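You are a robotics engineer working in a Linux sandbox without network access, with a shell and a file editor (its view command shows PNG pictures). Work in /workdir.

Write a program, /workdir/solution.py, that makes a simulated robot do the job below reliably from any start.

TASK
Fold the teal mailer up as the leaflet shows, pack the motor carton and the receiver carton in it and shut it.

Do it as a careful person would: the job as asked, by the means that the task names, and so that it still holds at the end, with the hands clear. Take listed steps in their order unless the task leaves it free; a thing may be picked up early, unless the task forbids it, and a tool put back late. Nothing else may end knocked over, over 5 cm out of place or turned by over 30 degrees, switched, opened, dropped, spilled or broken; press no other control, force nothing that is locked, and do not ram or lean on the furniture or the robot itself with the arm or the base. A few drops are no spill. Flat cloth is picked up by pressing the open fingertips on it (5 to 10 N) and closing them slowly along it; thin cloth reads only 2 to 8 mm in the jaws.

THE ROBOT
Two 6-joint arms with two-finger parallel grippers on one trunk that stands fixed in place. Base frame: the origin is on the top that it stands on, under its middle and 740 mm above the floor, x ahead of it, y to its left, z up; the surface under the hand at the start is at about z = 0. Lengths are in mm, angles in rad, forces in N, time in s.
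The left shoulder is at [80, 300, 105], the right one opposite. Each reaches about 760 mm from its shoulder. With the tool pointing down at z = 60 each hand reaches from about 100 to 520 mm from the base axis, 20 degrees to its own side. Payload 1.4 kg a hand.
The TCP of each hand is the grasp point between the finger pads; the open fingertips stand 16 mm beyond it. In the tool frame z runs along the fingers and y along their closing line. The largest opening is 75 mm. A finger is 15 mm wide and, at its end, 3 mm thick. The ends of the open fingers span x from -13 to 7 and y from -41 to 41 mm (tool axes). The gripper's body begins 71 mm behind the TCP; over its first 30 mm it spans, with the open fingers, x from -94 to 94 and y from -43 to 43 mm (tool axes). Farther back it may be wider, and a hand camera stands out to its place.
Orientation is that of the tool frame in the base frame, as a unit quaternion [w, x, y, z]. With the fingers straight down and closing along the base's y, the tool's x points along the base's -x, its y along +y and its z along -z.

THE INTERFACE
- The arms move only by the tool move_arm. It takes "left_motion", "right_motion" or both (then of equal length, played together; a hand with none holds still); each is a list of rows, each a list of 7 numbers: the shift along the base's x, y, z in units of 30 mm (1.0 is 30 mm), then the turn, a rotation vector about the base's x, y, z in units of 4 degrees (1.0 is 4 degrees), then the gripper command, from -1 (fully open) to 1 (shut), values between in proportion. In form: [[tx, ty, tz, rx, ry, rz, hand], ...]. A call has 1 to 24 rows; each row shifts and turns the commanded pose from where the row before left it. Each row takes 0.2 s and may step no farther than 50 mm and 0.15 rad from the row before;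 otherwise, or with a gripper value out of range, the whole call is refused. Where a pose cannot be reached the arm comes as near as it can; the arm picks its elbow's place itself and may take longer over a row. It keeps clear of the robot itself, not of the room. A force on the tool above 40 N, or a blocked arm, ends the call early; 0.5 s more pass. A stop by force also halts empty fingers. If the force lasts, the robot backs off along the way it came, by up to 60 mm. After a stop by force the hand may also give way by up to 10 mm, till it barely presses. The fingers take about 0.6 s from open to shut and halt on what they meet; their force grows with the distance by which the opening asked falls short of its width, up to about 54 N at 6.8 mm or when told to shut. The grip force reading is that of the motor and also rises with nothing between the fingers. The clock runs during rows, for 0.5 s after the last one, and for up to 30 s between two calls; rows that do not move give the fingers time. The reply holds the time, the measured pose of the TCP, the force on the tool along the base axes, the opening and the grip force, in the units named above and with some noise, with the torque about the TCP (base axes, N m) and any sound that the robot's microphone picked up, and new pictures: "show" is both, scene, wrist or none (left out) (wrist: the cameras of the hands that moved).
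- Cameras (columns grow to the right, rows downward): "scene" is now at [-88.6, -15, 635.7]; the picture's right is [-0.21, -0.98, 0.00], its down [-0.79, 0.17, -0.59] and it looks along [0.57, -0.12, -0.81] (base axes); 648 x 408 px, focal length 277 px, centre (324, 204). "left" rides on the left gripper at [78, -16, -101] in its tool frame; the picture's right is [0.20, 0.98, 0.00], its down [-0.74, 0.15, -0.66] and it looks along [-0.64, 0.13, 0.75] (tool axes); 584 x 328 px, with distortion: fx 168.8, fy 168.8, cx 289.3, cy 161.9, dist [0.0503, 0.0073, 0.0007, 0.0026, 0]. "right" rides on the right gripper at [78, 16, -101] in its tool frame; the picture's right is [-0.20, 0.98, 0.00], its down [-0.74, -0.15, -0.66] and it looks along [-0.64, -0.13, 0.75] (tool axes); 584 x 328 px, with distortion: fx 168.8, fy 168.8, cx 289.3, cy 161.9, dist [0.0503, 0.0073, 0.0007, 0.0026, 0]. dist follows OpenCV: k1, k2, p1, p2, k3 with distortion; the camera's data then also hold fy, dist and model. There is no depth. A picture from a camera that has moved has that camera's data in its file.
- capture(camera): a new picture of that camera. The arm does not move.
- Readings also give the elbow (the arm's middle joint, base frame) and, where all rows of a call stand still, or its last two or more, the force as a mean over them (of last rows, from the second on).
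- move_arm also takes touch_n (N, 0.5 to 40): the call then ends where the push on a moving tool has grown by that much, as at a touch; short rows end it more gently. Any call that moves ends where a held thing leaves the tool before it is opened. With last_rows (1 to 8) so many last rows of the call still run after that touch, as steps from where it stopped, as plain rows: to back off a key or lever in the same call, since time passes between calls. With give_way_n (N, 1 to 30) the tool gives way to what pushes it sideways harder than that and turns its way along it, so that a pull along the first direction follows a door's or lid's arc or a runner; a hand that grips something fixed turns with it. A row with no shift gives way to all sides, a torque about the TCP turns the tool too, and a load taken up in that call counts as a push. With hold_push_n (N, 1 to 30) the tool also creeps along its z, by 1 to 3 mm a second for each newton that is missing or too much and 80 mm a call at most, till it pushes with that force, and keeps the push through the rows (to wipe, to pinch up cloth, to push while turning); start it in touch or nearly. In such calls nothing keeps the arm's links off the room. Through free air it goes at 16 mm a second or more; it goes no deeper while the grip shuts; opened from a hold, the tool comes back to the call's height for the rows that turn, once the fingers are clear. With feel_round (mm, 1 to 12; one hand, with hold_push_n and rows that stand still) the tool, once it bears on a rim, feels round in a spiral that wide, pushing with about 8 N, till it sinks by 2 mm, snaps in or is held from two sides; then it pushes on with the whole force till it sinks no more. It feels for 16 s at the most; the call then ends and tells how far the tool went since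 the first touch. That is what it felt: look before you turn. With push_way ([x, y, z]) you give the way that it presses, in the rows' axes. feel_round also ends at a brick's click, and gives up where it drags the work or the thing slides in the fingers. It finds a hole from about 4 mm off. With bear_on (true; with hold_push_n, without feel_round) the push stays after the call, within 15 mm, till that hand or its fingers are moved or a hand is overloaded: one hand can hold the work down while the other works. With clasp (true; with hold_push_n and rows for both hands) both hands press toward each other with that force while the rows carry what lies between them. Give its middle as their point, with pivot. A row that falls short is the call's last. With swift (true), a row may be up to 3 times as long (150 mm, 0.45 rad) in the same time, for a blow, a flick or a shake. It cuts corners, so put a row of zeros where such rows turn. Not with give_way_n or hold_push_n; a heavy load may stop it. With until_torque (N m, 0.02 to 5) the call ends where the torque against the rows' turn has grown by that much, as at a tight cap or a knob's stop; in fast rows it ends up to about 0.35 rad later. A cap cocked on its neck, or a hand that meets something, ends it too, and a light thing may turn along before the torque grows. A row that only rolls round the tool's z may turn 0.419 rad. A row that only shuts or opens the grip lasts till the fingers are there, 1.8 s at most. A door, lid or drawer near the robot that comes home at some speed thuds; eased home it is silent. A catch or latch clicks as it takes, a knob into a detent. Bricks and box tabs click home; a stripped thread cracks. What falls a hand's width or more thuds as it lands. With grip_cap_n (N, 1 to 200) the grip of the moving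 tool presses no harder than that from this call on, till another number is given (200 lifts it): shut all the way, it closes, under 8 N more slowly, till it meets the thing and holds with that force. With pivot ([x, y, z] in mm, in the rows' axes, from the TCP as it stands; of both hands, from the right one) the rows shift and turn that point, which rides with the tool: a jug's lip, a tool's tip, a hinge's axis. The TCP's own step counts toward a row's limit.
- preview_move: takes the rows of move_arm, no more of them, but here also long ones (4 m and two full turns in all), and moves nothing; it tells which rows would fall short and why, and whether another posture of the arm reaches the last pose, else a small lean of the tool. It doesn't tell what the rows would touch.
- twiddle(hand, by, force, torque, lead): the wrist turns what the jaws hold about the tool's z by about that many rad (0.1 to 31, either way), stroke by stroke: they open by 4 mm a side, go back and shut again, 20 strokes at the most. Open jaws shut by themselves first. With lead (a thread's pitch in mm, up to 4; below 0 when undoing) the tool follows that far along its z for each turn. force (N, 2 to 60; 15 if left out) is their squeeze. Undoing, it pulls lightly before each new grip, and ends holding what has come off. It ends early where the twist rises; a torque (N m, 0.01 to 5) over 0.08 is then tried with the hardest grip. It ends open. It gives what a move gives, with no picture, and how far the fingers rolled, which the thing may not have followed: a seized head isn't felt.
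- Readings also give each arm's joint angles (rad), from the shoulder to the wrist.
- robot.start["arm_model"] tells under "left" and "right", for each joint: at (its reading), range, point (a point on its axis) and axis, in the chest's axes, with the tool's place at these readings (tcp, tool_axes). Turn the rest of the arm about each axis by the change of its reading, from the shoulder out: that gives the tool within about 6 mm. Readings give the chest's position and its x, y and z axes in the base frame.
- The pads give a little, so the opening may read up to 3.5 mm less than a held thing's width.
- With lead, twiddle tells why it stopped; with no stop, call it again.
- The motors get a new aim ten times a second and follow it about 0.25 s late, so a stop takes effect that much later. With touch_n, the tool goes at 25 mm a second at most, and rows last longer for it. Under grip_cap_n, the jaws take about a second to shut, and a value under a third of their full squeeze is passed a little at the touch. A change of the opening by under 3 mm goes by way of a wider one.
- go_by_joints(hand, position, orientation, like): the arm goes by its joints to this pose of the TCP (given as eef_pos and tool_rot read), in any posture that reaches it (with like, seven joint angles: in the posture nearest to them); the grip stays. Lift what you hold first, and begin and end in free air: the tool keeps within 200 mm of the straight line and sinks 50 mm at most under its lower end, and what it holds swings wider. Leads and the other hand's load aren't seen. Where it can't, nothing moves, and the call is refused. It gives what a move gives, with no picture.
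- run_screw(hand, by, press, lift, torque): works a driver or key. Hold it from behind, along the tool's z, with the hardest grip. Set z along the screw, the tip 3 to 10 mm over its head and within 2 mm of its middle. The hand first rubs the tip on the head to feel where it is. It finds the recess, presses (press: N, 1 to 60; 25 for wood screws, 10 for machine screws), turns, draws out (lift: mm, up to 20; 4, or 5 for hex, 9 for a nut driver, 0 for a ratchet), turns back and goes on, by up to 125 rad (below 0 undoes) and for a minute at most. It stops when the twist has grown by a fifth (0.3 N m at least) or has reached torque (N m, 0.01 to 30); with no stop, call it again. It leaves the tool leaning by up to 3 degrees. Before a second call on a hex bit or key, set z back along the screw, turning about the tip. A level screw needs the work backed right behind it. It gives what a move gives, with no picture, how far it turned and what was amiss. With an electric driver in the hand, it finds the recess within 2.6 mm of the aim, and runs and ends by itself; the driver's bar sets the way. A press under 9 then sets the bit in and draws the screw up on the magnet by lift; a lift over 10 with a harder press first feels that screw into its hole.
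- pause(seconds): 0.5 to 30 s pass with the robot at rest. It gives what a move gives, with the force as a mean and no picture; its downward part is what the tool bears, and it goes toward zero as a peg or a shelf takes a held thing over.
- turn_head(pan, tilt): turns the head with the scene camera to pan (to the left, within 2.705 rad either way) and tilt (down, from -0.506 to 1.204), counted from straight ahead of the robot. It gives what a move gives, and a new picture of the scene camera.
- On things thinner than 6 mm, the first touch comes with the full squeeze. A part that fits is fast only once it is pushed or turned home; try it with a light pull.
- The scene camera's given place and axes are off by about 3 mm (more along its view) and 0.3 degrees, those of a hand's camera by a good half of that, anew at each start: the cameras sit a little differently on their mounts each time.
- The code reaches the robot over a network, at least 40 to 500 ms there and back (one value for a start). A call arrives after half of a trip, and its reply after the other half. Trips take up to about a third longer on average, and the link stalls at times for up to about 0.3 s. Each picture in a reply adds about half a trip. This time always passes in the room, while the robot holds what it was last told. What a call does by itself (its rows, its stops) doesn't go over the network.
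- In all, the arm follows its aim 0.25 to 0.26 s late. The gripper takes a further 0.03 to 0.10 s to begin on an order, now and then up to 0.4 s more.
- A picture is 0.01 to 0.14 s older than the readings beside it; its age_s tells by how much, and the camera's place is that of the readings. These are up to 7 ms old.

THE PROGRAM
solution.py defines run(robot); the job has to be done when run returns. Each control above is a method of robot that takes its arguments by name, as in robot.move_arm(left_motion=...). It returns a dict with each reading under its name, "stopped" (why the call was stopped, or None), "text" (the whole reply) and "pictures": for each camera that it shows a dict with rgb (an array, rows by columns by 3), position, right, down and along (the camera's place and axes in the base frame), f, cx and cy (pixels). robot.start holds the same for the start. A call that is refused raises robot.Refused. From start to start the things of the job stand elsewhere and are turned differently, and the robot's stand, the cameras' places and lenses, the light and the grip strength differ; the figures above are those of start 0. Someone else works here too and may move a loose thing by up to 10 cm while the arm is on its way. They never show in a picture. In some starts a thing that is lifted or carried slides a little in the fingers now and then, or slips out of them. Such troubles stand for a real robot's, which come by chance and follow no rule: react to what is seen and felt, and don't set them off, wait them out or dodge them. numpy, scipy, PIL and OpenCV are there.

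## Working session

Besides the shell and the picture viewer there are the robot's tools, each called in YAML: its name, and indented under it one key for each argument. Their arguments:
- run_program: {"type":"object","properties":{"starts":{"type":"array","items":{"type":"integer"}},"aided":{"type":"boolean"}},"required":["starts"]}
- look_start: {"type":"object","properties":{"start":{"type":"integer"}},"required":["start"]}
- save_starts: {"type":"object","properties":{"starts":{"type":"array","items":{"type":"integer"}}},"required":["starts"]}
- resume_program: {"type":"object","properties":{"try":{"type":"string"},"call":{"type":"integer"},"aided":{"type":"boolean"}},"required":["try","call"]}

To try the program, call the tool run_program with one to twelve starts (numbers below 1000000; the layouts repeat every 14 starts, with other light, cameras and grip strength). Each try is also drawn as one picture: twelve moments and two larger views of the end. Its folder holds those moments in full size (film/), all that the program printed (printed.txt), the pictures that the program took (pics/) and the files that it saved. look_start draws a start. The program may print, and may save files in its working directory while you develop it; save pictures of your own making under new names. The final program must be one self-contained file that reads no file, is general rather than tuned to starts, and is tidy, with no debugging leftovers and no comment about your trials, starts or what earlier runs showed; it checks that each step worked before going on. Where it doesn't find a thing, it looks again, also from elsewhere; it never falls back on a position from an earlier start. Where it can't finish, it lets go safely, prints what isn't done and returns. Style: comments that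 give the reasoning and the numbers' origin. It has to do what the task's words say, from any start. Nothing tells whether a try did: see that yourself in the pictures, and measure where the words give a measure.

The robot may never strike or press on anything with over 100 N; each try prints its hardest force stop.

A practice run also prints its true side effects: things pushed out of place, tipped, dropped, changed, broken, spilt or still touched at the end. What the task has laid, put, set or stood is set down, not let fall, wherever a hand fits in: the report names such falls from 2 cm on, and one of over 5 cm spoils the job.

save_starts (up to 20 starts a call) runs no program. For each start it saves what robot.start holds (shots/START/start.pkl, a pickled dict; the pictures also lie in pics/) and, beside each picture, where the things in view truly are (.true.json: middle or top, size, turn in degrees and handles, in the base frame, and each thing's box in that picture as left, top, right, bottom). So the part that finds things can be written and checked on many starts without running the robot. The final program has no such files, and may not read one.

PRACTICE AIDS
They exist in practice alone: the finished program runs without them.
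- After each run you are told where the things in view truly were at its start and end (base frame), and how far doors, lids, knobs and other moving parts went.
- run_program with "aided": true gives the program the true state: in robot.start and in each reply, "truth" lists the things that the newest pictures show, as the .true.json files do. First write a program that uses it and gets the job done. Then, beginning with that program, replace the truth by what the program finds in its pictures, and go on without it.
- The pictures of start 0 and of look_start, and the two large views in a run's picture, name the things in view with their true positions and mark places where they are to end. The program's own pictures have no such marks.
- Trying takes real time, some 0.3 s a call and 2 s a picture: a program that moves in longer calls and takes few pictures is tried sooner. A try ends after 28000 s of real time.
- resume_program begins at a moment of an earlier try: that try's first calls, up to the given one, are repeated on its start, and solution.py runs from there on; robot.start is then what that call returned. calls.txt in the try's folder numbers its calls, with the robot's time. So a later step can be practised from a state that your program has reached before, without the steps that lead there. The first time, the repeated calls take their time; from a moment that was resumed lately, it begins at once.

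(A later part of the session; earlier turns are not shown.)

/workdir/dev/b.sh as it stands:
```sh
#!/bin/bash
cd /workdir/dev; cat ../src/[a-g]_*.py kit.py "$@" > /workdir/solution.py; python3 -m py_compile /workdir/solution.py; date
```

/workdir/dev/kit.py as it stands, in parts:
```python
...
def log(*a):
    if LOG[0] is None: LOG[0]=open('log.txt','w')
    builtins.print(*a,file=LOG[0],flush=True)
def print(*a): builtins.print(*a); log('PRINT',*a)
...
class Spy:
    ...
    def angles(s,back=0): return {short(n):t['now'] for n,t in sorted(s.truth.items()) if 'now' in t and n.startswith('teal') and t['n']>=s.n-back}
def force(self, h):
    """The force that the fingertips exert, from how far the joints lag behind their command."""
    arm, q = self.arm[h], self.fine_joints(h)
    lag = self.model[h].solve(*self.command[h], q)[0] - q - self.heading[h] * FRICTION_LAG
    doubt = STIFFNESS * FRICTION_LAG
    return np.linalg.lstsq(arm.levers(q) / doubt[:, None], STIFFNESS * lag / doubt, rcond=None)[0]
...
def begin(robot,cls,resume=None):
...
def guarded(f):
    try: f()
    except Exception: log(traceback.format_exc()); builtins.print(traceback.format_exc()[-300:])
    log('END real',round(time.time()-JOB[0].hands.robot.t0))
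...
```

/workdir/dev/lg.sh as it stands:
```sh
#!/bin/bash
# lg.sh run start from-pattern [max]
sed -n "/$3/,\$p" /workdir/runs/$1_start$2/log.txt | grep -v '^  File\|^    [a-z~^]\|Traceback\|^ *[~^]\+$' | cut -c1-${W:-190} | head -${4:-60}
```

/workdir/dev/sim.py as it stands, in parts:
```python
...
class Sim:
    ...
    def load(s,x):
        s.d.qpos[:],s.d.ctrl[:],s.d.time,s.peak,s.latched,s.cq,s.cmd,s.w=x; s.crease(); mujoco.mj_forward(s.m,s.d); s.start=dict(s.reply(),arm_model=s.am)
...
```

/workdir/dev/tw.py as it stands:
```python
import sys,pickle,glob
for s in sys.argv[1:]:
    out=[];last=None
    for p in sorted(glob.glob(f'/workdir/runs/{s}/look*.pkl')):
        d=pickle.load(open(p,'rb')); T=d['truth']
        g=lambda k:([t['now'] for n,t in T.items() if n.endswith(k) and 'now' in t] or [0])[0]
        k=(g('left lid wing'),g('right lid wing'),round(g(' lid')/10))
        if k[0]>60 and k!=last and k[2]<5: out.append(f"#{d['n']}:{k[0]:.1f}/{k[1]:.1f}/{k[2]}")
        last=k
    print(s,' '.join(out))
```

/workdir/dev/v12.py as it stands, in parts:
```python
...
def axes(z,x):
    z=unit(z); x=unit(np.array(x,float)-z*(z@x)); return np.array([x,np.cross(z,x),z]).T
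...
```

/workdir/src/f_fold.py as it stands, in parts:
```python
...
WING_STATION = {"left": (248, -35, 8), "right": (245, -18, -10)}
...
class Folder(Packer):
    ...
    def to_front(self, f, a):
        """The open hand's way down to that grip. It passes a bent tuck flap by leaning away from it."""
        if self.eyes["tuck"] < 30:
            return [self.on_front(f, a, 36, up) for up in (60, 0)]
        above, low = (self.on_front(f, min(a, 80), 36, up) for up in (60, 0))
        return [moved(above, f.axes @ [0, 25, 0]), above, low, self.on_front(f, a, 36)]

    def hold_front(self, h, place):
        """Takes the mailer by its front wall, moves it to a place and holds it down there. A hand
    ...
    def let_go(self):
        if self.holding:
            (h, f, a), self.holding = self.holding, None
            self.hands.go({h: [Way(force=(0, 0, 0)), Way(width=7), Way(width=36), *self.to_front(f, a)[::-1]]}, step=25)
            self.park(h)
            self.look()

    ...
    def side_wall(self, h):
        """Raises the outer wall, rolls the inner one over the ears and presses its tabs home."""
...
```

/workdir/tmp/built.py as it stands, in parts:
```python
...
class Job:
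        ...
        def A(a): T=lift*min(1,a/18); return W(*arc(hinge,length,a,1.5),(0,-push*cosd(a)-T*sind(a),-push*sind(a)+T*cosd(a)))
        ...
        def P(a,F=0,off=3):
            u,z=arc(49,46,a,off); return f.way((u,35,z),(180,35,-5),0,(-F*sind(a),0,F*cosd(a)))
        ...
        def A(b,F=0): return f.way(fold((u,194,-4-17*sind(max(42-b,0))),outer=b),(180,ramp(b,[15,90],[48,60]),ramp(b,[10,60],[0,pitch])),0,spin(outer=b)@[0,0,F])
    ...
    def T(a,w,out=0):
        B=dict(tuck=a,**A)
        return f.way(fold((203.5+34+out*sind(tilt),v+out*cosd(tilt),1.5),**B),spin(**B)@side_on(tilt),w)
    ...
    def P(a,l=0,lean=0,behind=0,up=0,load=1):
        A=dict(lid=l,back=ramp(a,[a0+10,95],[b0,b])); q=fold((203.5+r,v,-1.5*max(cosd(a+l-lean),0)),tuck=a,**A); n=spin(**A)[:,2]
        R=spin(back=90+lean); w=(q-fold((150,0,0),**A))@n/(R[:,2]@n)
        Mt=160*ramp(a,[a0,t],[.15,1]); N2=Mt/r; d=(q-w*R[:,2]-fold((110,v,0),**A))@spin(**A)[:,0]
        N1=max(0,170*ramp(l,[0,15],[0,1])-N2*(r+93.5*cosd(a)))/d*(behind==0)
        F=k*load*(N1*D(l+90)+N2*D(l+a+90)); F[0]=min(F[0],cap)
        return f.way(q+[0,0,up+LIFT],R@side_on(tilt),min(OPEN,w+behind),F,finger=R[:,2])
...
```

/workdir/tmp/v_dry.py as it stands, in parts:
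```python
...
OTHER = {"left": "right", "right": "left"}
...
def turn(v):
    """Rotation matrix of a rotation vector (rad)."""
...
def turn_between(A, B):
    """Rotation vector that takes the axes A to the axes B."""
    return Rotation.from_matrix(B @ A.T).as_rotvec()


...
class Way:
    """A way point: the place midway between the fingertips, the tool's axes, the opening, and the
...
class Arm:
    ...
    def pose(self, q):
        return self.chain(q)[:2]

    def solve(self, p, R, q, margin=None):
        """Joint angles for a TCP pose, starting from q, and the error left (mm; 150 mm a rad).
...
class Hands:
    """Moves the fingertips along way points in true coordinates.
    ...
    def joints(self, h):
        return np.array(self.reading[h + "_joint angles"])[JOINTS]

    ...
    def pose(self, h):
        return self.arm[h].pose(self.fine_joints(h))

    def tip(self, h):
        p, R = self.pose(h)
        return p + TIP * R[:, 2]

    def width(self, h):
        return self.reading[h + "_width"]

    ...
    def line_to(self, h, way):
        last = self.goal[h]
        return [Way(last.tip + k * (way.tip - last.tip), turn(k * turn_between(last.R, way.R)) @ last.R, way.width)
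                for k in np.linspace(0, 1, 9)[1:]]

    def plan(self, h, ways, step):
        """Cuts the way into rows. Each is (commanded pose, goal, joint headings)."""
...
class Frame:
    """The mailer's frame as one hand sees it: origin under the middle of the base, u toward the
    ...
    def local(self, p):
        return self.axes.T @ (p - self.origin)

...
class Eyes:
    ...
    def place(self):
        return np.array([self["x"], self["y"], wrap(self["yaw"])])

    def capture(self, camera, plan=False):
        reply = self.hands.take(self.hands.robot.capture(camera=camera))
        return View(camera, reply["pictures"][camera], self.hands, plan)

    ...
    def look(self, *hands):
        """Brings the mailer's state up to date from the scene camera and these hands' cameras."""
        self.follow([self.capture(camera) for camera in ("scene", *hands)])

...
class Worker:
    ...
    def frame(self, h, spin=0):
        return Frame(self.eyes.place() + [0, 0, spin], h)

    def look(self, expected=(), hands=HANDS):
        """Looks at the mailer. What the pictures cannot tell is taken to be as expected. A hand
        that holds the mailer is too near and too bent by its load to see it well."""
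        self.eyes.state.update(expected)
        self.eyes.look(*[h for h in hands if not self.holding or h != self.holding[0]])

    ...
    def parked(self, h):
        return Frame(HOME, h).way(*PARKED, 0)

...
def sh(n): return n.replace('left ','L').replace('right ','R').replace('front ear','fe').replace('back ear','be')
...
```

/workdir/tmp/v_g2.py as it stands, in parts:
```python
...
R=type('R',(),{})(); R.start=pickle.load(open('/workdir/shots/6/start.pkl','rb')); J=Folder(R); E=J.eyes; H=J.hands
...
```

```bash
cd /workdir && echo == 124; W=200 dev/lg.sh 073 124 'folding the left side' 40; echo == 121;  W=200 dev/lg.sh 073 121 'folding the right side' 16; for s in 116 119; do echo == $s; W=200 dev/lg.sh 073 $s 'folding the left wing' 12; done; python3 dev/tw.py $(cd runs; ls -d 073_*) | awk '{print $1,$NF,$(NF-4),$(NF-5)}'
```

```text
== 124
== #153 t393 real 653 folding the left side
#159 t405 right_back_wall [259. -46. -16.] err [ 0.3  0.3 -0.2] tilt 0 back=88(-0)
#164 t419 side_wall [257. -48. -16.] err [ 0.3  0.3 -0.7] tilt 0 Lfe=89(+1) Linner=7(-3) Louter=85(+1) Ltop=7(+0)
  #172 TEXT ['heard: click', 'stopped in row 6 (left hand): the held thing left the tool; the commanded pose is now the measured one']
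#179 t450 seat [258. -44. -15.] err [ 0.4  0.9 -0.8] tilt 0 Linner=97(-7) Louter=90(+0) Ltop=82(+8)
== #179 t450 real 794 folding the right side
#184 t458 let_go [258. -44. -15.] err [-0.3  0.1 -0.7] tilt 0 
#189 t471 carry [256. -18.  12.] err [ 0.3 -1.2  0.3] tilt 0 
#194 t484 side_wall [257. -15.  12.] err [ 0.4 -1.8  0.7] tilt 0 Rfe=89(-1) Rinner=6(-1) Router=84(+4) Rtop=7(-7)
#211 t519 seat [257. -16.  12.] err [ 0.2 -1.5  0.4] tilt 0 Rinner=109(-19) Router=90(+1) Rtop=70(+20)
   WRONG Rtop
#215 t527 seat [257. -16.  12.] err [ 0.4 -1.8  0.9] tilt 0 
   WRONG Rtop
#219 t535 seat [257. -16.  12.] err [ 0.4 -2.1  0.6] tilt 0 
   WRONG Rtop
#225 t545 seat [257. -16.  12.] err [ 0.3 -1.9  0.4] tilt 0 
   WRONG Rtop
#228 t553 side_wall [257. -16.  12.] err [ 0.  -1.1 -0.1] tilt 0 Rinner=106(-16)
  #231 TEXT ['stopped in row 5 (right hand): the held thing left the tool; the commanded pose is now the measured one']
  #235 TEXT ['stopped in row 6 (right hand): the held thing left the tool; the commanded pose is now the measured one']
  #241 TEXT ['stopped in row 8 (right hand): the held thing left the tool; the commanded pose is now the measured one']
#246 t587 seat [257. -21.  12.] err [ 0.4 -1.2  0.3] tilt 0 lid=1(+4) Rfe=87(+3) Rinner=71(+19) Router=63(+7) Rtop=31(-36)
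   WRONG Rtop
#249 t591 seat [257. -21.  12.] err [ 0.5 -0.9 -0.4] tilt 0 Rtop=29(-23)
   WRONG Rinner Rtop
#252 t598 side_wall [257. -21.  12.] err [ 0.2 -0.4 -0.1] tilt 0 Router=84(+5)
   WRONG Rinner Rtop
  #258 TEXT ['stopped in row 6 (right hand): the held thing left the tool; the commanded pose is now the measured one']
#268 t630 seat [258. -22.  12.] err [  2.8 -14.1   0.8] tilt 0 Router=60(+16) Rtop=30(+60)
   WRONG Router Rtop x y yaw
#271 t633 seat [258. -22.  12.] err [-0.5 -1.6 -0.1] tilt 0 Rtop=29(-15)
<run_path>.GiveUp: folding the right side

END real 1233
== 121
== #180 t430 real 804 folding the right side
#185 t438 let_go [258. -46. -16.] err [-0.2  0.5  0.1] tilt 0 
#190 t451 carry [255. -19.  12.] err [-0.3 -0.1 -0.3] tilt 0 
#195 t463 side_wall [255. -15.  13.] err [-0.6 -0.5 -0.7] tilt 0 
PRINT folding the right side: the right outer wall has not come up
  ELBOW 374
  ELBOW 363
#208 t483 look_round [250.  -8.   9.] err [-1.1  0.2  0. ] tilt 0 Rbe=88(+7)
#213 t494 carry [254. -17.  12.] err [ 0.2 -0.6 -0.2] tilt 1 
#218 t506 side_wall [255. -17.  13.] err [-1.   0.4 -0.9] tilt 0 front=91(-2) Rfe=89(+1) Rinner=6(-7) Router=87(+3) Rtop=7(+2)
  #233 TEXT ['heard: click']
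#237 t541 seat [255. -18.  13.] err [ 0.2 -0.7 -0.5] tilt 0 Rbe=89(+1) Rinner=99(-9) Rtop=81(+9)
== #237 t541 real 1040 moving the tray
#240 t546 carry [241. -17.   0.] err [-0.2  0.7  0.7] tilt 1 
#245 t553 let_go [239. -13.  -1.] err [ 0.3  0.5 -0.3] tilt 0 Rwing=0(+3)
== #245 t553 real 1067 packing the motor carton
== 116
== #291 t546 real 1032 folding the left wing
#296 t558 carry [243. -37.   8.] err [-0.2  0.8 -0.5] tilt 0  M(3,-35,13,4) R(-2,24,12,3)
  ELBOW 357
  ELBOW 357
  ELBOW 352
#303 t575 wing [244. -39.   7.] err [-0.5  1.1 -0.1] tilt 0 back=91(-2) front=91(-5) Lwing=91(+1) Rwing=0(-7) tuck=53(+1) M(4,-35,13,5) R(-2,25,12,4)
== #303 t575 real 1105 folding the right wing
#308 t583 let_go [244. -39.   7.] err [ 0.   0.6 -0. ] tilt 0 Rwing=0(+0) M(4,-35,13,5) R(-2,25,12,4)
  ELBOW 363
#313 t594 carry [260. -49.  -1.] err [-0.2 -0.2  0.3] tilt 0 front=90(+1) Rwing=0(+4) M(3,-35,13,5) R(-3,25,12,3)
PRINT folding the right wing: the mailer has not come along
  ELBOW 353
== 119
== #297 t578 real 1072 folding the left wing
#302 t589 carry [241. -38.   8.] err [-0.7  1.7  0. ] tilt 0 front=90(-2) M(-0,-36,13,2) R(1,24,12,2)
#309 t606 wing [243. -40.   7.] err [-0.6  0.4  0.1] tilt 1 back=91(-3) Lwing=93(-1) lid=-1(+3) tuck=54(-1) M(-1,-37,14,2) R(1,23,13,2)
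== #309 t606 real 1142 folding the right wing
#314 t614 let_go [243. -41.   8.] err [-0.2  0.9 -0.5] tilt 0  M(-0,-36,13,1) R(1,24,12,1)
#319 t626 carry [259. -53.  -1.] err [-0.7 -0.5 -0.2] tilt 0 front=86(+2) M(-1,-38,13,1) R(2,23,12,1)
PRINT folding the right wing: the mailer has not come along
#327 t636 look_round [243. -30. -11.] err [-0.1  0.3 -0.2] tilt 0  M(-1,-38,13,1) R(2,24,12,1)
#332 t645 carry [244. -23. -10.] err [-1.3 -0.2 -0.8] tilt 0 lid=-1(+7) Rwing=0(+4) M(-1,-38,13,1) R(1,24,12,1)
   WRONG lid
#339 t664 wing [245. -21.  -9.] err [-0.3 -0.4 -1.2] tilt 0 front=90(-1) lid=-1(+3) M(-1,-38,14,1) R(1,23,12,1)
== #339 t664 real 1248 shutting the lid
073_start114 #366:92.0/94.2/3 #334:92.1/0.2/0 #324:92.2/0.2/0
073_start115 #344:91.8/93.3/3 #320:91.8/93.4/0 #313:91.8/0.2/0
073_start116 #357:90.6/97.4/4 #333:90.6/97.5/0 #325:90.6/0.2/0
073_start117 #356:95.6/93.0/4 #332:95.7/93.1/0 #319:95.7/0.1/0
073_start118 #343:95.1/92.8/4 #312:95.1/-0.5/0 #302:95.3/-0.5/0
073_start119 #362:92.3/95.4/4 #338:92.4/95.4/0 #318:92.4/0.1/0
073_start120 #374:91.8/92.2/3 #357:91.9/92.2/0 #350:91.9/92.3/0
073_start121 #377:91.9/92.4/3 #353:91.9/92.5/0 #346:91.9/0.1/0
073_start122 #353:91.9/91.5/4 #322:92.0/-0.3/0 #312:92.1/-0.3/0
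073_start123 #353:92.2/92.2/3 #312:92.3/0.1/0 073_start123awk: cmd. line:1: (FILENAME=- FNR=11) fatal: attempt to access field -3
```

```bash
cd /workdir && ls runs/073_start119/pics | sed -n '95,135p' | tr '\n' ' '; cat dev/mont.py; grep -n "^31[4-9]\|^32[0-7]" runs/073_start119/calls.txt | cut -c1-150; for s in 114 115 117 118 120 121 122 123 125; do W=120 dev/lg.sh 073 $s 'folding the right wing' 5 | grep carry; done
```

```text
144_scene.json 144_scene.png 145_left.json 145_left.png 146_right.json 146_right.png 147_scene.json 147_scene.png 148_scene.json 148_scene.png 153_scene.json 153_scene.png 154_right.json 154_right.png 163_scene.json 163_scene.png 164_right.json 164_right.png 168_scene.json 168_scene.png 169_right.json 169_right.png 173_scene.json 173_scene.png 174_left.json 174_left.png 175_right.json 175_right.png 179_scene.json 179_scene.png 180_left.json 180_left.png 189_scene.json 189_scene.png 190_left.json 190_left.png 194_scene.json 194_scene.png 195_left.json 195_left.png 201_scene.json import cv2,numpy as np,sys,glob
# usage: mont.py out cols scale files...
out=sys.argv[1]; cols=int(sys.argv[2]); sc=float(sys.argv[3]); fs=sys.argv[4:]
ims=[]
for f in fs:
    im=cv2.imread(f); im=cv2.resize(im,None,fx=sc,fy=sc,interpolation=cv2.INTER_CUBIC if sc>1 else cv2.INTER_AREA)
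    cv2.putText(im,f.split('/')[-1][:-4],(3,14),0,0.5,(0,255,255),1); ims.append(im)
h=max(i.shape[0] for i in ims); w=max(i.shape[1] for i in ims)
rows=(len(ims)+cols-1)//cols
M=np.zeros((rows*h,cols*w,3),np.uint8)
for k,im in enumerate(ims): M[k//cols*h:k//cols*h+im.shape[0],k%cols*w:k%cols*w+im.shape[1]]=im
cv2.imwrite(out,M)
314:314 614.6 s capture
315:315 619.2 s move_arm
316:316 621.2 s move_arm
317:317 625.5 s move_arm
318:318 625.6 s capture
319:319 625.8 s capture
320:320 627.9 s move_arm
321:321 629.3 s move_arm
322:322 630.1 s move_arm
323:323 632.0 s move_arm
324:324 635.9 s move_arm
325:325 636.0 s capture
326:326 636.2 s capture
327:327 636.4 s capture
#335 t683 carry [241. -12. -10.] err [-0.8 -0.6 -0.5] tilt 0 front=90(+1) M(0,-36,13,-1) R(-2,27,12,3)
#314 t628 carry [238. -20. -11.] err [ 0.9 -0.2  0.3] tilt 1 lid=-1(+4) M(8,-37,15,8) R(1,25,13,3)
#326 t790 carry [237. -20. -10.] err [-0.3 -0.4 -0.2] tilt 1 back=91(-3) M(1,-34,14,4) R(4,23,12,1)
#313 t724 carry [240. -19. -11.] err [-1.1 -0.4  0.6] tilt 0 front=90(+0) M(7,-38,14,-2) R(0,25,12,2)
#344 t685 carry [242. -23. -10.] err [-0.7 -0.9 -0.6] tilt 0 front=90(+1) M(5,-46,13,-12) R(9,20,12,-8)
#347 t746 carry [243. -15.  -9.] err [ 0.  -1.6 -1.4] tilt 0  M(2,-37,13,0) R(0,25,12,1)
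#323 t604 carry [244. -17. -10.] err [-1.1 -1.7  0.2] tilt 0 lid=-1(+4) M(2,-34,13,2) R(4,24,12,3)
#323 t659 carry [245. -16. -10.] err [-0.3 -0.2 -0.3] tilt 0  M(5,-43,13,0) R(3,25,12,1)
#355 t684 carry [244. -18. -10.] err [-1.5 -1.6 -0.3] tilt 0  M(2,-36,13,-8) R(4,25,12,1)
```

```bash
cd /workdir && python3 dev/mont.py tmp/a.png 2 1.2 runs/073_start119/pics/{312_scene,313_left,318_scene,319_right}.png; python3 - <<'E'
import pickle,numpy as np
for s,ns in(('119',(314,319)),('116',(308,313)),('118',(313,))):
  for n in ns:
    d=pickle.load(open(f'/workdir/runs/073_start{s}/look{n}.pkl','rb')); r=d['r']; print(s,n,r['left_eef_pos'],r['left_width'],r['left_contact_force'],r['left_joint angles'],r['left_elbow'])
E
```

```text
119 314 [213.6, 221.2, 124.6] 0.0 [-0.6, -0.7, -1.4] [0.178, -0.225, 0.0, 2.059, 1.333, 1.192, -0.283] [22.0, 306.8, 362.0]
119 319 [217.1, 29.5, 72.5] 0.0 [-3.3, -2.4, 13.9] [0.923, -0.063, 0.0, 2.129, 0.677, 1.168, -0.749] [62.0, 297.1, 369.1]
116 308 [213.6, 224.8, 123.6] 0.0 [-1.4, -1.4, -1.2] [0.194, -0.346, 0.0, 2.124, 1.26, 1.222, -0.312] [-7.9, 313.1, 353.0]
116 313 [201.0, 8.0, 87.4] 0.0 [-3.0, -0.3, 14.3] [1.035, -0.15, 0.0, 2.185, 0.555, 1.241, -0.677] [50.1, 317.0, 366.0]
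118 313 [208.7, 55.6, 52.0] 2.7 [-1.9, 0.5, 8.0] [0.929, -0.051, 0.0, 2.171, 0.742, 1.215, -0.833] [64.0, 294.9, 369.0][ WARN:0@0.019] global loadsave.cpp:275 findDecoder imread_('runs/073_start119/pics/312_scene.png'): can't open/read file: check file path/integrity
Traceback (most recent call last):
  File "/workdir/dev/mont.py", line 6, in <module>
    im=cv2.imread(f); im=cv2.resize(im,None,fx=sc,fy=sc,interpolation=cv2.INTER_CUBIC if sc>1 else cv2.INTER_AREA)
                         ~~~~~~~~~~^^^^^^^^^^^^^^^^^^^^^^^^^^^^^^^^^^^^^^^^^^^^^^^^^^^^^^^^^^^^^^^^^^^^^^^^^^^^^^^
cv2.error: OpenCV(4.12.0) /io/opencv/modules/imgproc/src/resize.cpp:4208: error: (-215:Assertion failed) !ssize.empty() in function 'resize'
```

View /workdir/tmp/a.png

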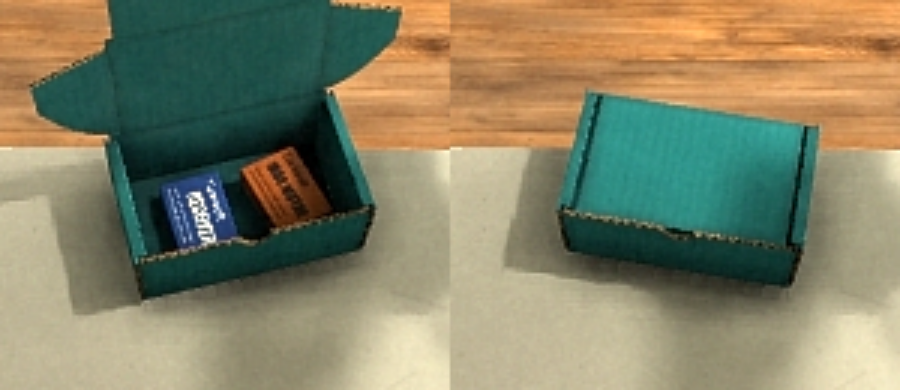

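```bash
cd /workdir && ls runs/073_start119/pics | grep png | awk -F_ '$1>300 && $1<335' | tr '\n' ' '; python3 - <<'E'
import pickle,numpy as np,cv2
ims=[]
for s,n,c in(('119',312,'scene'),('119',313,'left'),('119',318,'scene'),('119',319,'right')):
    d=pickle.load(open(f'/workdir/runs/073_start{s}/look{n}.pkl','rb')); im=d['r']['pictures'][c]['rgb'][...,::-1]
    if c=='scene': im=cv2.resize(im[40:220,200:460],None,fx=2.25,fy=2.25,interpolation=cv2.INTER_CUBIC)
    M=np.zeros((405,586,3),np.uint8); M[:im.shape[0],:im.shape[1]]=im; ims.append(M)
cv2.imwrite('tmp/a.png',np.vstack([np.hstack(ims[:2]),np.hstack(ims[2:])]))
E
```

```text
310_scene.png 311_left.png 312_right.png 313_scene.png 327_scene.png 328_left.png 329_right.png 333_scene.png 334_left.png 
```

View /workdir/tmp/a.png

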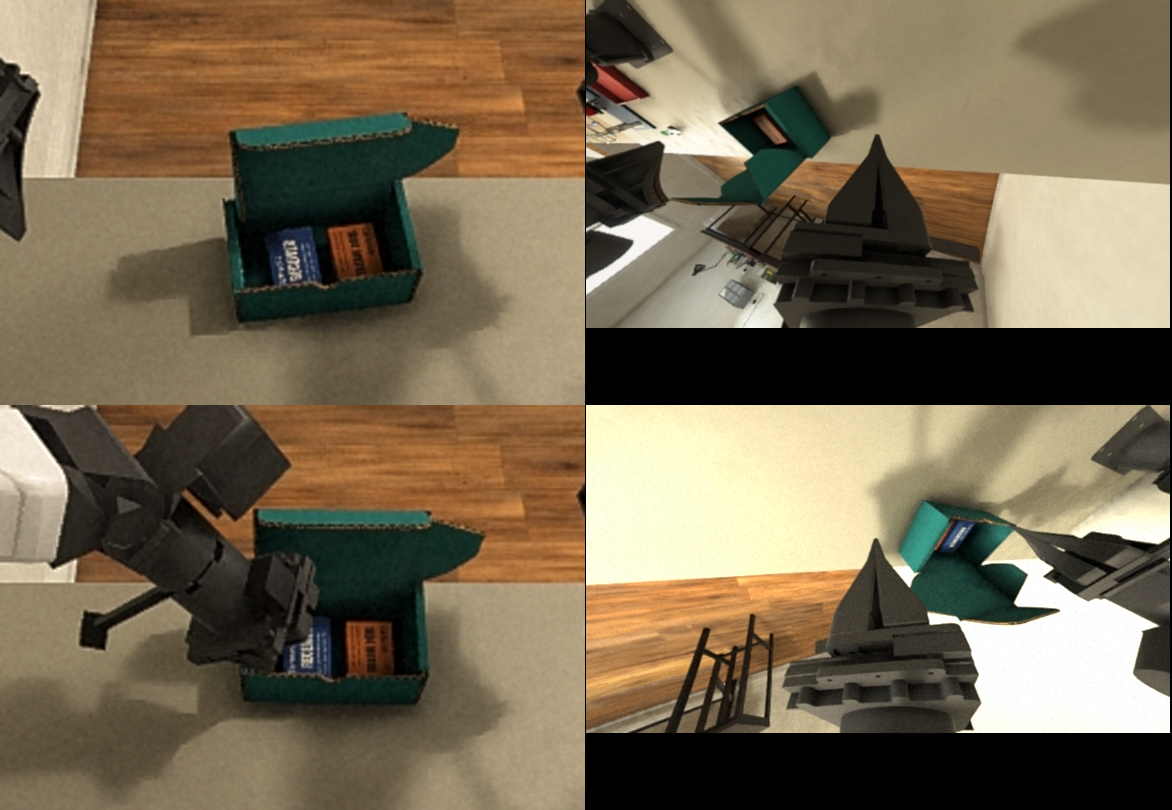

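```bash
cd /workdir && python3 - <<'E'
import pickle,numpy as np,glob
for s,lo,hi in(('124',190,230),):
  for p in sorted(glob.glob(f'/workdir/runs/073_start{s}/look*.pkl')):
    d=pickle.load(open(p,'rb'))
    if lo<=d['n']<=hi: print(d['n'],{n[18:]:(t['now'],t['n']) for n,t in d['truth'].items() if 'now' in t and 'right' in n and 'wing' not in n})
ims=[]
import cv2
for s,n,c in(('124',223,'scene'),('124',225,'right'),('124',211,'scene'),('124',194,'scene')):
    d=pickle.load(open(f'/workdir/runs/073_start{s}/look{n}.pkl','rb')); P=d['r']['pictures']; c=list(P)[0]; im=P[c]['rgb'][...,::-1]
    if c=='scene': im=cv2.resize(im[60:200,240:440],None,fx=2.85,fy=2.85,interpolation=cv2.INTER_CUBIC)
    M=np.zeros((405,586,3),np.uint8); M[:im.shape[0],:im.shape[1]]=im; ims.append(M)
cv2.imwrite('tmp/a.png',np.vstack([np.hstack(ims[:2]),np.hstack(ims[2:])]))
E
grep CAL runs/073_start124/log.txt | cut -c1-260
```

```text
194 {'front ear': (89.0, 194), 'inner wall': (6.5, 194), 'wall top': (7.2, 194), 'outer wall': (84.4, 194), 'back ear': (90.0, 194)}
211 {'front ear': (89.5, 211), 'inner wall': (108.6, 211), 'wall top': (69.8, 211), 'outer wall': (89.8, 211), 'back ear': (89.4, 211)}
215 {'front ear': (89.5, 215), 'inner wall': (108.0, 215), 'wall top': (69.8, 215), 'outer wall': (89.8, 215), 'back ear': (89.4, 215)}
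219 {'front ear': (89.4, 219), 'inner wall': (107.2, 219), 'wall top': (69.9, 219), 'outer wall': (89.7, 219), 'back ear': (89.4, 219)}
224 {'front ear': (89.4, 224), 'inner wall': (106.3, 224), 'wall top': (69.9, 224), 'outer wall': (89.7, 224), 'back ear': (89.4, 222)}
225 {'front ear': (89.4, 225), 'inner wall': (106.3, 225), 'wall top': (69.9, 225), 'outer wall': (89.6, 225), 'back ear': (89.4, 225)}
228 {'front ear': (89.4, 228), 'inner wall': (105.5, 228), 'wall top': (70.1, 228), 'outer wall': (89.6, 228), 'back ear': (89.4, 228)}
CAL True [-0.   0.2  0.  -0.5  0.2  0.  -0.2 -0.6 -0.5  0.3 -0.7] [ 0.1  0.3  0.2  0.6  1.5  0.8 -0.2 -1.4 -1.7 -0.  -0.7] [-0.9 -0.4  7.5 -0.1 -0.1  0. ] [-0.8  1.  -0.1 -0.   0.   0. ] [-1.1  0.6  1.8  0.  -0.   0. ]Traceback (most recent call last):
  File "<stdin>", line 9, in <module>
FileNotFoundError: [Errno 2] No such file or directory: '/workdir/runs/073_start124/look223.pkl'
```

View /workdir/tmp/a.png

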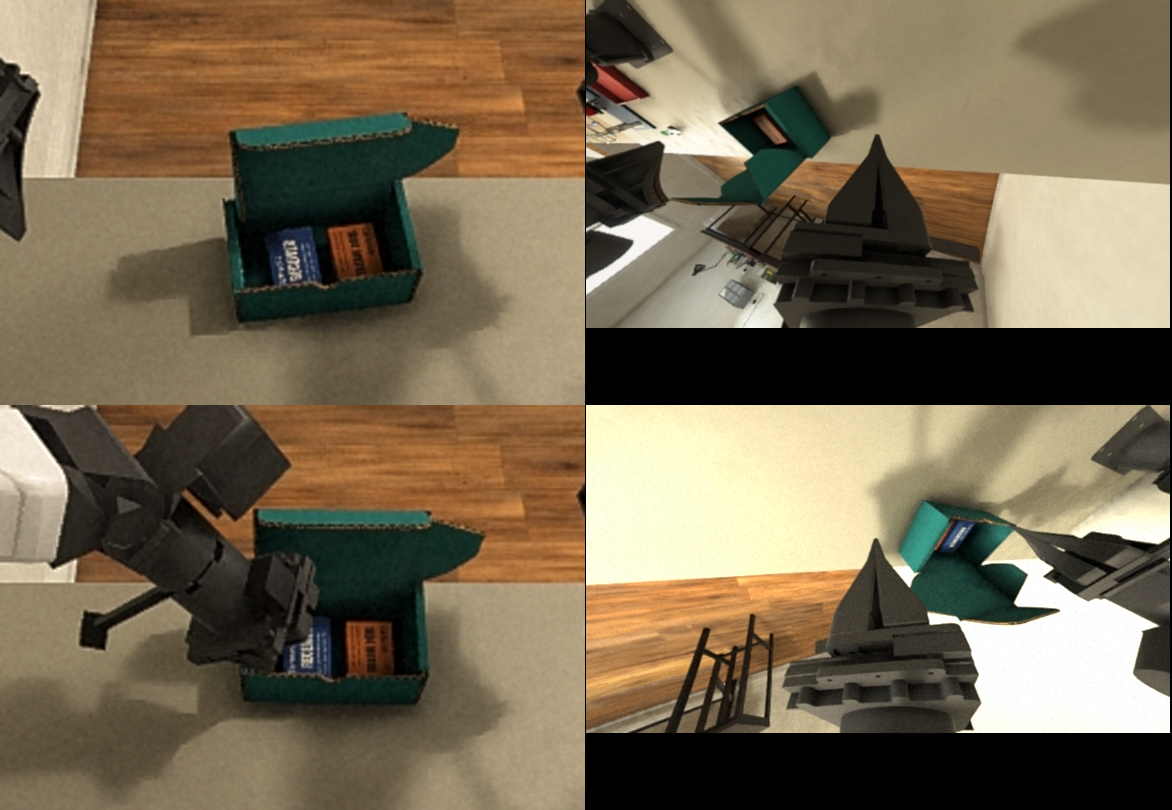

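```bash
cd /workdir && cat > dev/n8.py <<'E'
def snap(J,tag,h):
    H=J.hands; R=H.robot; R.capture(camera='scene'); A=R.angles(); F=Frame(R.place()+J.eyes.state['d0'],h); Rt=F.axes.T@H.pose(h)[1]
    log(f'   snap#{R.n} {tag}',R.place(),R.truth['teal mailer']['tilt'],F.local(H.tip(h)),'goal',F.local(H.goal[h].tip),'roll',round(np.degrees(np.arctan2(Rt[2,1],abs(Rt[1,1]))),1),'F',(F.axes.T@H.force(h)).round(),'w',H.width(h),H.reading[h+'_grip_force'],' '.join(f'{sh(n)}={a:.1f}' for n,a in A.items() if n in KEYS))
KEYS=[]
def run(robot):
    J=begin(robot,Folder); H=J.hands; old=Hands.go
    side=not 'right inner' in J.eyes.locked
    def go(s,moves,step=35,rest=0,**k):
        f=inspect.stack()[1]
        if not side and f.function=='hold_front' and step==25:
            (h,w),=moves.items(); w=H.line_to(h,w[0])[3:]+[w[1]]+[Way(w[1].tip+k*(w[2].tip-w[1].tip),turn(k*turn_between(w[1].R,w[2].R))@w[1].R,36) for k in(.33,.66,1)]+[w[3]]
            for i,x in enumerate(w):
                old(s,{h:x},step,0); snap(J,f'approach{i}',h); s.robot.capture(camera=OTHER[h])
        else:
            old(s,moves,step,rest,**k)
            if f.function in('seat','side_wall','hold_front','carry','let_go'): snap(J,f'{f.function}:{f.lineno}',list(moves)[-1])
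    Hands.go=go
    if side:
        KEYS.extend(['right inner','right top','right outer']); guarded(lambda:J.side_wall('right'))
    else:
        KEYS.extend(['left wing','tuck','lid','front']); guarded(lambda:J.hold_front('left',WING_STATION['right']))
E
dev/b.sh n8.py
```

```text
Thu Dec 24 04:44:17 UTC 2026
```

resume_program:
  try: "073_start124"
  call: 179
  aided: true

```text
start 124: the program ran to its end; ended at 533 s after 52 calls; force stops 0; side effects: spares box front is still touched; picture: runs/074_start124/film.png
truly, at the start (base frame, mm): teal mailer middle [149.0, -77.0, 2.0], turned 98.0 degrees; motor carton middle [210.0, -409.0, 10.0], turned -162.0 degrees; teal mailer inside top [145.0, -77.0, 3.0], turned 98.0 degrees; receiver carton middle [193.0, 229.0, 9.0], turned 131.0 degrees; new propeller middle [192.0, -635.0, 17.0], turned 90.0 degrees; propeller block middle [192.0, -635.0, 9.0], turned 90.0 degrees; scrap tray middle [52.0, -620.0, 11.0], turned 90.0 degrees; teal mailer left inner wall middle [173.0, -256.0, 2.0], turned to -0.0 degrees (shut 90.0, open 0.0); teal mailer left wall top middle [168.0, -224.0, 2.0], turned to -0.0 degrees (shut 90.0, open 0.0); wire guard middle [87.0, -850.0, 93.0], turned 90.0 degrees; teal mailer right front ear middle [213.0, 34.0, 2.0], turned to -0.0 degrees (shut 90.0, open 0.0); teal mailer right inner wall middle [125.0, 102.0, 2.0], turned to -0.0 degrees (shut 90.0, open 0.0); teal mailer left outer wall middle [164.0, -190.0, 2.0], turned to -0.0 degrees (shut 90.0, open 0.0); teal mailer right wall top middle [130.0, 70.0, 2.0], turned to -0.0 degrees (shut 90.0, open 0.0); teal mailer left back ear middle [85.0, -188.0, 2.0], turned to 0.0 degrees (shut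 90.0, open 0.0); teal mailer right outer wall middle [134.0, 36.0, 2.0], turned to -0.0 degrees (shut 90.0, open 0.0)
truly, at the end (base frame, mm): teal mailer middle [257.0, -17.0, 2.0], turned -78.0 degrees; motor carton middle [210.0, -409.0, 10.0], turned -162.0 degrees; receiver carton middle [248.0, 288.0, 9.0], turned -130.0 degrees; teal mailer left wall top middle [240.0, 61.0, 63.0], turned to 82.0 degrees (shut 90.0, open 0.0); teal mailer left inner wall middle [241.0, 57.0, 34.0], turned to 97.3 degrees (shut 90.0, open 0.0); teal mailer left outer wall middle [239.0, 64.0, 32.0], turned to 89.6 degrees (shut 90.0, open 0.0); teal mailer front wall middle [209.0, -28.0, 32.0], turned to 89.9 degrees (shut 90.0, open 0.0); teal mailer left back ear middle [269.0, 67.0, 32.0], turned to 89.4 degrees (shut 90.0, open 0.0); teal mailer back wall middle [307.0, -6.0, 32.0], turned to 85.9 degrees (shut 90.0, open 0.0); teal mailer left lid wing middle [291.0, 87.0, 110.0], turned to 1.1 degrees (shut 90.0, open 0.0); teal mailer lid middle [312.0, -5.0, 110.0], turned to 0.9 degrees (shut 90.0, open 0.0); teal mailer right front ear middle [247.0, -101.0, 31.0], turned to 89.4 degrees (shut 90.0, open 0.0); teal mailer right inner wall middle [274.0, -92.0, 34.0], turned to 97.1 degrees (shut 90.0, open 0.0); teal mailer right wall top middle [274.0, -96.0, 63.0], turned to 82.2 degrees (shut 90.0, open 0.0); teal mailer right outer wall middle [275.0, -99.0, 32.0], turned to 89.6 degrees (shut 90.0, open 0.0); teal mailer right back ear middle [303.0, -89.0, 32.0], turned to 89.4 degrees (shut 90.0, open 0.0)
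truly, parts that move: teal mailer left inner wall turns from 90 (shut) to 0 (open) degrees: -0 at the start, -0 to 99.1 on the way, 97.3 at the end; teal mailer left wall top turns from 90 (shut) to 0 (open) degrees: -0 at the start, -0 to 99.1 on the way, 82 at the end; teal mailer right front ear turns from 90 (shut) to 0 (open) degrees: -0 at the start, -20.3 to 164.5 on the way, 89.4 at the end; teal mailer right inner wall turns from 90 (shut) to 0 (open) degrees: -0 at the start, -0 to 108.8 on the way, 97.1 at the end; teal mailer left outer wall turns from 90 (shut) to 0 (open) degrees: -0 at the start, -0.1 to 90.4 on the way, 89.6 at the end; teal mailer right wall top turns from 90 (shut) to 0 (open) degrees: -0 at the start, -0 to 98.5 on the way, 82.2 at the end; teal mailer left back ear turns from 90 (shut) to 0 (open) degrees: 0 at the start, -34.7 to 172 on the way, 89.4 at the end; teal mailer right outer wall turns from 90 (shut) to 0 (open) degrees: -0 at the start, -0.2 to 90.4 on the way, 89.6 at the end
```

resume_program:
  try: "073_start119"
  call: 309
  aided: true

```text
start 119: the program ran to its end; ended at 636 s after 42 calls; force stops 0; side effects: spares box front is still touched; picture: runs/075_start119/film.png
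truly, at the start (base frame, mm): teal mailer middle [168.0, -59.0, 2.0], turned 61.0 degrees; motor carton middle [264.0, -241.0, 10.0], turned -136.0 degrees; teal mailer inside top [164.0, -58.0, 3.0], turned 61.0 degrees; receiver carton middle [101.0, 179.0, 9.0], turned 1.0 degrees; teal mailer right inner wall middle [255.0, 99.0, 2.0], turned to -0.0 degrees (shut 90.0, open 0.0); teal mailer left front ear middle [187.0, -186.0, 2.0], turned to -0.0 degrees (shut 90.0, open 0.0); teal mailer front wall middle [237.0, -98.0, 2.0], turned to 0.0 degrees (shut 90.0, open 0.0); teal mailer right wall top middle [239.0, 70.0, 2.0], turned to -0.0 degrees (shut 90.0, open 0.0); teal mailer right outer wall middle [223.0, 40.0, 2.0], turned to -0.0 degrees (shut 90.0, open 0.0); teal mailer right front ear middle [285.0, -8.0, 2.0], turned to -0.0 degrees (shut 90.0, open 0.0); teal mailer left outer wall middle [113.0, -159.0, 2.0], turned to -0.0 degrees (shut 90.0, open 0.0); teal mailer left wall top middle [96.0, -189.0, 2.0], turned to -0.0 degrees (shut 90.0, open 0.0); new propeller middle [242.0, -585.0, 17.0], turned 90.0 degrees; teal mailer left inner wall middle [80.0, -218.0, 2.0], turned to -0.0 degrees (shut 90.0, open 0.0); propeller block middle [242.0, -585.0, 9.0], turned 90.0 degrees; teal mailer right back ear middle [148.0, 67.0, 2.0], turned to 0.0 degrees (shut 90.0, open 0.0)
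truly, at the end (base frame, mm): teal mailer middle [238.0, -22.0, 2.0], turned -100.0 degrees; motor carton middle [232.0, -57.0, 14.0], turned 172.0 degrees; teal mailer inside top [242.0, -22.0, 4.0], turned -100.0 degrees; receiver carton middle [245.0, 2.0, 12.0], turned -9.0 degrees; teal mailer left front ear middle [226.0, 62.0, 30.0], turned to 89.4 degrees (shut 90.0, open 0.0); teal mailer left wall top middle [252.0, 58.0, 63.0], turned to 82.7 degrees (shut 90.0, open 0.0); teal mailer left inner wall middle [252.0, 54.0, 34.0], turned to 96.6 degrees (shut 90.0, open 0.0); teal mailer left outer wall middle [253.0, 61.0, 33.0], turned to 89.6 degrees (shut 90.0, open 0.0); teal mailer front wall middle [191.0, -13.0, 32.0], turned to 91.2 degrees (shut 90.0, open 0.0); teal mailer left lid wing middle [275.0, 45.0, 110.0], turned to 92.5 degrees (shut 90.0, open 0.0); teal mailer back wall middle [286.0, -30.0, 33.0], turned to 91.2 degrees (shut 90.0, open 0.0); teal mailer lid middle [284.0, -29.0, 111.0], turned to -0.8 degrees (shut 90.0, open 0.0); teal mailer right inner wall middle [225.0, -97.0, 35.0], turned to 96.2 degrees (shut 90.0, open 0.0); teal mailer right wall top middle [224.0, -100.0, 64.0], turned to 83.1 degrees (shut 90.0, open 0.0); teal mailer tuck flap middle [262.0, -25.0, 174.0], turned to 53.7 degrees (shut 90.0, open 0.0); teal mailer right outer wall middle [224.0, -104.0, 34.0], turned to 89.6 degrees (shut 90.0, open 0.0)
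truly, parts that move: teal mailer right inner wall turns from 90 (shut) to 0 (open) degrees: -0 at the start, -0 to 109.2 on the way, 96.2 at the end; teal mailer left front ear turns from 90 (shut) to 0 (open) degrees: -0 at the start, -22.6 to 163.3 on the way, 89.4 at the end; teal mailer front wall turns from 90 (shut) to 0 (open) degrees: 0 at the start, 0 to 145.2 on the way, 91.2 at the end; teal mailer right wall top turns from 90 (shut) to 0 (open) degrees: -0 at the start, -0 to 98.4 on the way, 83.1 at the end; teal mailer right outer wall turns from 90 (shut) to 0 (open) degrees: -0 at the start, -0 to 90.4 on the way, 89.6 at the end; teal mailer right front ear turns from 90 (shut) to 0 (open) degrees: -0 at the start, -22.6 to 168.5 on the way, 89.4 at the end; teal mailer left outer wall turns from 90 (shut) to 0 (open) degrees: -0 at the start, -0.1 to 90.4 on the way, 89.6 at the end; teal mailer left wall top turns from 90 (shut) to 0 (open) degrees: -0 at the start, -0 to 99.2 on the way, 82.7 at the end
```

```bash
cd /workdir && W=210 dev/lg.sh 074 124 'carry' 30;  W=210 dev/lg.sh 075 119 'approach0' 20; sed -n '195,212p' runs/073_start124/calls.txt | tr '\n' ';'
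```

```text
   snap#191 carry:1314 [257. -16.  12.] 0 [-51.6  53.4  37.4] goal [-52.4  52.9  40.5] roll 52.0 F [-0.  1. -8.] w 2.5 57.3 Rinner=0.6
#193 t473 carry [257. -16.  12.] err [ 0.1 -1.8  0.2] tilt 0 back=86(-1) front=90(+0) Lbe=89(+1)
#198 t486 side_wall [257. -13.  12.] err [ 0.5 -1.8  0.5] tilt 0 Rbe=90(+3) Rinner=6(-0) Router=84(+4) Rtop=7(-6)
   snap#200 side_wall:1430 [257. -13.  12.] 0 [ -5.1 105.7  58.7] goal [ -2.  103.5  60.8] roll 60.3 F [  7. -10.  -3.] w 75.0 0.0 Rinner=2.7 Router=89.0 Rtop=3.3
   snap#202 side_wall:1431 [257. -13.  12.] 0 [-8.3 84.8 56.3] goal [-2.1 83.3 58.2] roll 56.6 F [  7. -14.  -7.] w 75.0 0.0 Rinner=11.5 Router=90.4 Rtop=31.2
   snap#204 side_wall:1435 [257. -13.  13.] 0 [-9.4 69.6 56.4] goal [-3.5 68.1 60.5] roll 41.7 F [  5.  -9. -10.] w 50.8 0.0 Rinner=9.8 Router=90.4 Rtop=67.6
   snap#206 side_wall:1435 [257. -13.  13.] 0 [-11.   65.9  41.9] goal [-3.4 64.5 47.4] roll 31.4 F [  5.  -6. -11.] w 52.4 0.1 Rinner=9.8 Router=90.2 Rtop=96.5
   snap#208 side_wall:1435 [257. -13.  13.] 0 [-9.5 66.  31.7] goal [-3.4 64.6 35.5] roll 20.5 F [ 2. -1. -7.] w 48.7 0.4 Rinner=29.0 Router=89.8 Rtop=98.5
   snap#210 side_wall:1435 [257. -13.  13.] 0 [-8.9 67.1 21.5] goal [-3.5 67.6 25.4] roll 12.2 F [ 1.  1. -3.] w 39.7 0.2 Rinner=47.2 Router=89.9 Rtop=98.5
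   snap#212 side_wall:1435 [257. -13.  13.] 0 [-8.4 69.3 16.4] goal [-3.5 71.8 18.2] roll 7.1 F [ 1.  1. -2.] w 31.0 0.4 Rinner=58.8 Router=89.9 Rtop=98.3
   snap#214 seat:1446 [257. -16.  12.] 0 [-6.2 78.5 17.6] goal [-1.5 78.9 21. ] roll 3.5 F [1. 1. 1.] w 9.9 22.6 Rinner=108.8 Router=89.9 Rtop=71.3
   snap#216 seat:1447 [257. -17.  12.] 0 [-7.2 77.6 14.4] goal [-1.3 77.9  8. ] roll 3.6 F [  5.  -1. -16.] w 9.9 22.7 Rinner=103.9 Router=89.7 Rtop=76.3
   snap#218 seat:1448 [257. -17.  12.] 0 [-5.6 77.7 15.2] goal [-1.3 77.9  8. ] roll 3.6 F [ 5. -1. -8.] w 9.9 22.7 Rinner=102.8 Router=89.7 Rtop=77.5
   snap#220 seat:1450 [257. -17.  12.] 0 [-4.4 79.6 21.7] goal [-1.3 77.9 24. ] roll 3.1 F [0. 0. 1.] w 14.9 0.1 Rinner=100.3 Router=89.6 Rtop=78.9
  #221 TEXT ['heard: click']
   snap#222 seat:1446 [257. -17.  12.] 0 [-5. 78. 21.] goal [-1.3 77.9 21. ] roll 3.4 F [ 2. -0. -1.] w 9.6 27.2 Rinner=99.7 Router=89.6 Rtop=80.6
   snap#224 seat:1447 [257. -17.  12.] 0 [-8.6 80.  14.1] goal [-1.3 77.9  8. ] roll 2.8 F [  5.  -2. -22.] w 9.6 27.6 Rinner=98.8 Router=89.6 Rtop=81.6
   snap#226 seat:1448 [257. -17.  12.] 0 [-3.8 78.6 20.2] goal [-1.3 77.9  8. ] roll 3.5 F [  6.  -2. -12.] w 9.6 27.2 Rinner=98.2 Router=89.6 Rtop=82.1
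   snap#228 seat:1452 [257. -17.  12.] 0 [-20.   85.6  79.8] goal [-16.3  81.7  80. ] roll 6.3 F [ 1. -0. -1.] w 29.8 0.2 Rinner=97.1 Router=89.6 Rtop=82.2
#231 t532 seat [257. -17.  12.] err [ 0.7 -2.2  0.5] tilt 0 Rfe=89(+1) Rinner=97(-7) Router=90(+0) Rtop=82(+8)
END real 232
   snap#317 approach0 [243. -41.   8.] 0 [-31.7 166.1 103.3] goal [-29.7 167.2 105. ] roll -14.8 F [0. 1. 2.] w 36.0 0.0 front=90.9 Lwing=92.6 lid=-1.0 tuck=53.7
   snap#320 approach1 [243. -41.   8.] 0 [-39.7 143.4 103.4] goal [-39.2 145.3 103.7] roll -7.7 F [0. 0. 1.] w 36.0 0.1 front=90.9 Lwing=92.6 lid=-1.0 tuck=53.7
   snap#323 approach2 [243. -41.   8.] 0 [-49.5 122.3 101.5] goal [-48.7 123.4 102.4] roll 8.1 F [0. 0. 1.] w 36.0 0.0 front=90.9 Lwing=92.6 lid=-1.0 tuck=53.7
   snap#326 approach3 [243. -41.   8.] 0 [-59.9 100.1  99.1] goal [-58.2 101.6 101.2] roll 44.1 F [0. 0. 1.] w 36.0 0.1 front=90.9 Lwing=92.6 lid=-1.0 tuck=53.7
   snap#329 approach4 [243. -41.   8.] 0 [-69.8  78.4  97.4] goal [-67.7  79.7  99.9] roll 86.1 F [0. 0. 1.] w 36.0 0.0 front=90.9 Lwing=92.6 lid=-1.0 tuck=53.7
   snap#332 approach5 [243. -41.   8.] 0 [-69.8  51.7  99.1] goal [-67.8  54.7  99.9] roll 86.4 F [ 0.  0. -0.] w 36.0 0.1 front=90.9 Lwing=92.6 lid=-1.0 tuck=53.7
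   snap#335 approach6 [243. -41.   8.] 0 [-65.8  53.5  79.1] goal [-63.9  54.7  80.1] roll 85.9 F [0. 0. 0.] w 36.0 0.1 front=90.9 Lwing=92.6 lid=-1.0 tuck=53.7
   snap#338 approach7 [243. -41.   8.] 0 [-62.   53.3  59.5] goal [-59.9  54.6  60.3] roll 86.4 F [ 0. -0.  0.] w 36.0 0.1 front=90.9 Lwing=92.6 lid=-1.0 tuck=53.7
   snap#341 approach8 [243. -41.   8.] 0 [-58.1  52.3  39.2] goal [-55.8  54.6  39.9] roll 86.6 F [0. 0. 1.] w 36.0 0.0 front=90.9 Lwing=92.6 lid=-1.0 tuck=53.7
   snap#344 approach9 [243. -40.   7.] 0 [-51.4  51.8  39.1] goal [-49.5  52.7  40.5] roll -77.5 F [0. 1. 2.] w 36.0 0.0 front=90.9 Lwing=92.5 lid=-1.0 tuck=53.7
   snap#347 hold_front:1306 [241. -40.   8.] 0 [-47.7  52.4  39.1] goal [-46.5  53.3  40.5] roll -64.2 F [0. 1. 1.] w 2.5 54.8 front=90.8 Lwing=92.5 lid=-0.8 tuck=53.7
   snap#349 carry:1314 [238. -22. -10.] 1 [-45.2  55.8  37.7] goal [-41.7  56.7  40.5] roll -52.4 F [ 0.  1. -7.] w 2.5 55.3 front=91.2 Lwing=92.5 lid=-0.8 tuck=53.7
#351 t636 carry [238. -22. -10.] err [ 0.3 -0.2 -0.5] tilt 1 Lfe=89(+1) lid=-1(+5) M(0,-36,14,2) R(3,25,12,1)
END real 49
195 488.5 s move_arm;196 490.8 s move_arm;197 492.9 s move_arm;198 494.8 s move_arm;199 496.7 s move_arm;200 498.6 s move_arm;201 500.3 s move_arm;202 502.4 s move_arm;203 505.2 s move_arm;204 506.6 s move_arm;205 508.6 s move_arm;206 510.1 s move_arm;207 512.8 s move_arm;208 514.7 s move_arm;209 516.6 s move_arm;210 518.9 s move_arm;211 519.3 s capture;212 522.0 s move_arm;
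```

```bash
cd /workdir && cat > dev/n9.py <<'E'
def snap(J,tag,h):
    H=J.hands; R=H.robot; R.capture(camera='scene'); A=R.angles(); F=Frame(R.place()+J.eyes.state['d0'],h)
    log(f'   snap#{R.n} {tag}',R.place(),R.truth['teal mailer']['tilt'],F.local(H.tip(h)),'goal',F.local(H.goal[h].tip),'F',(F.axes.T@H.force(h)).round(),'w',H.width(h),' '.join(f'{sh(n)}={a:.1f}' for n,a in A.items() if n in ('left wing','tuck','lid','front')))
def run(robot):
    J=begin(robot,Folder); H=J.hands; h='left'
    def f():
        J.let_go()
        for k in (1,2,3,4):
            f=J.frame(h); w=J.to_front(f,J.eyes['front']); log('a',J.eyes['front'])
            if k==1:
                for r in H.plan(h,w,25): log('     ',f.local(r[1].tip),np.degrees(H.model[h].solve(*r[0],H.joints(h))[0]))
            H.go({h:w[:k]},step=25); snap(J,f'upto{k}',h)
            H.go({h:w[:k][::-1]},step=10); H.go({h:J.parked(h)},step=10); snap(J,'back',h); J.look()
    guarded(f)
E
dev/b.sh n9.py
```

```text
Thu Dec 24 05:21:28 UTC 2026
```

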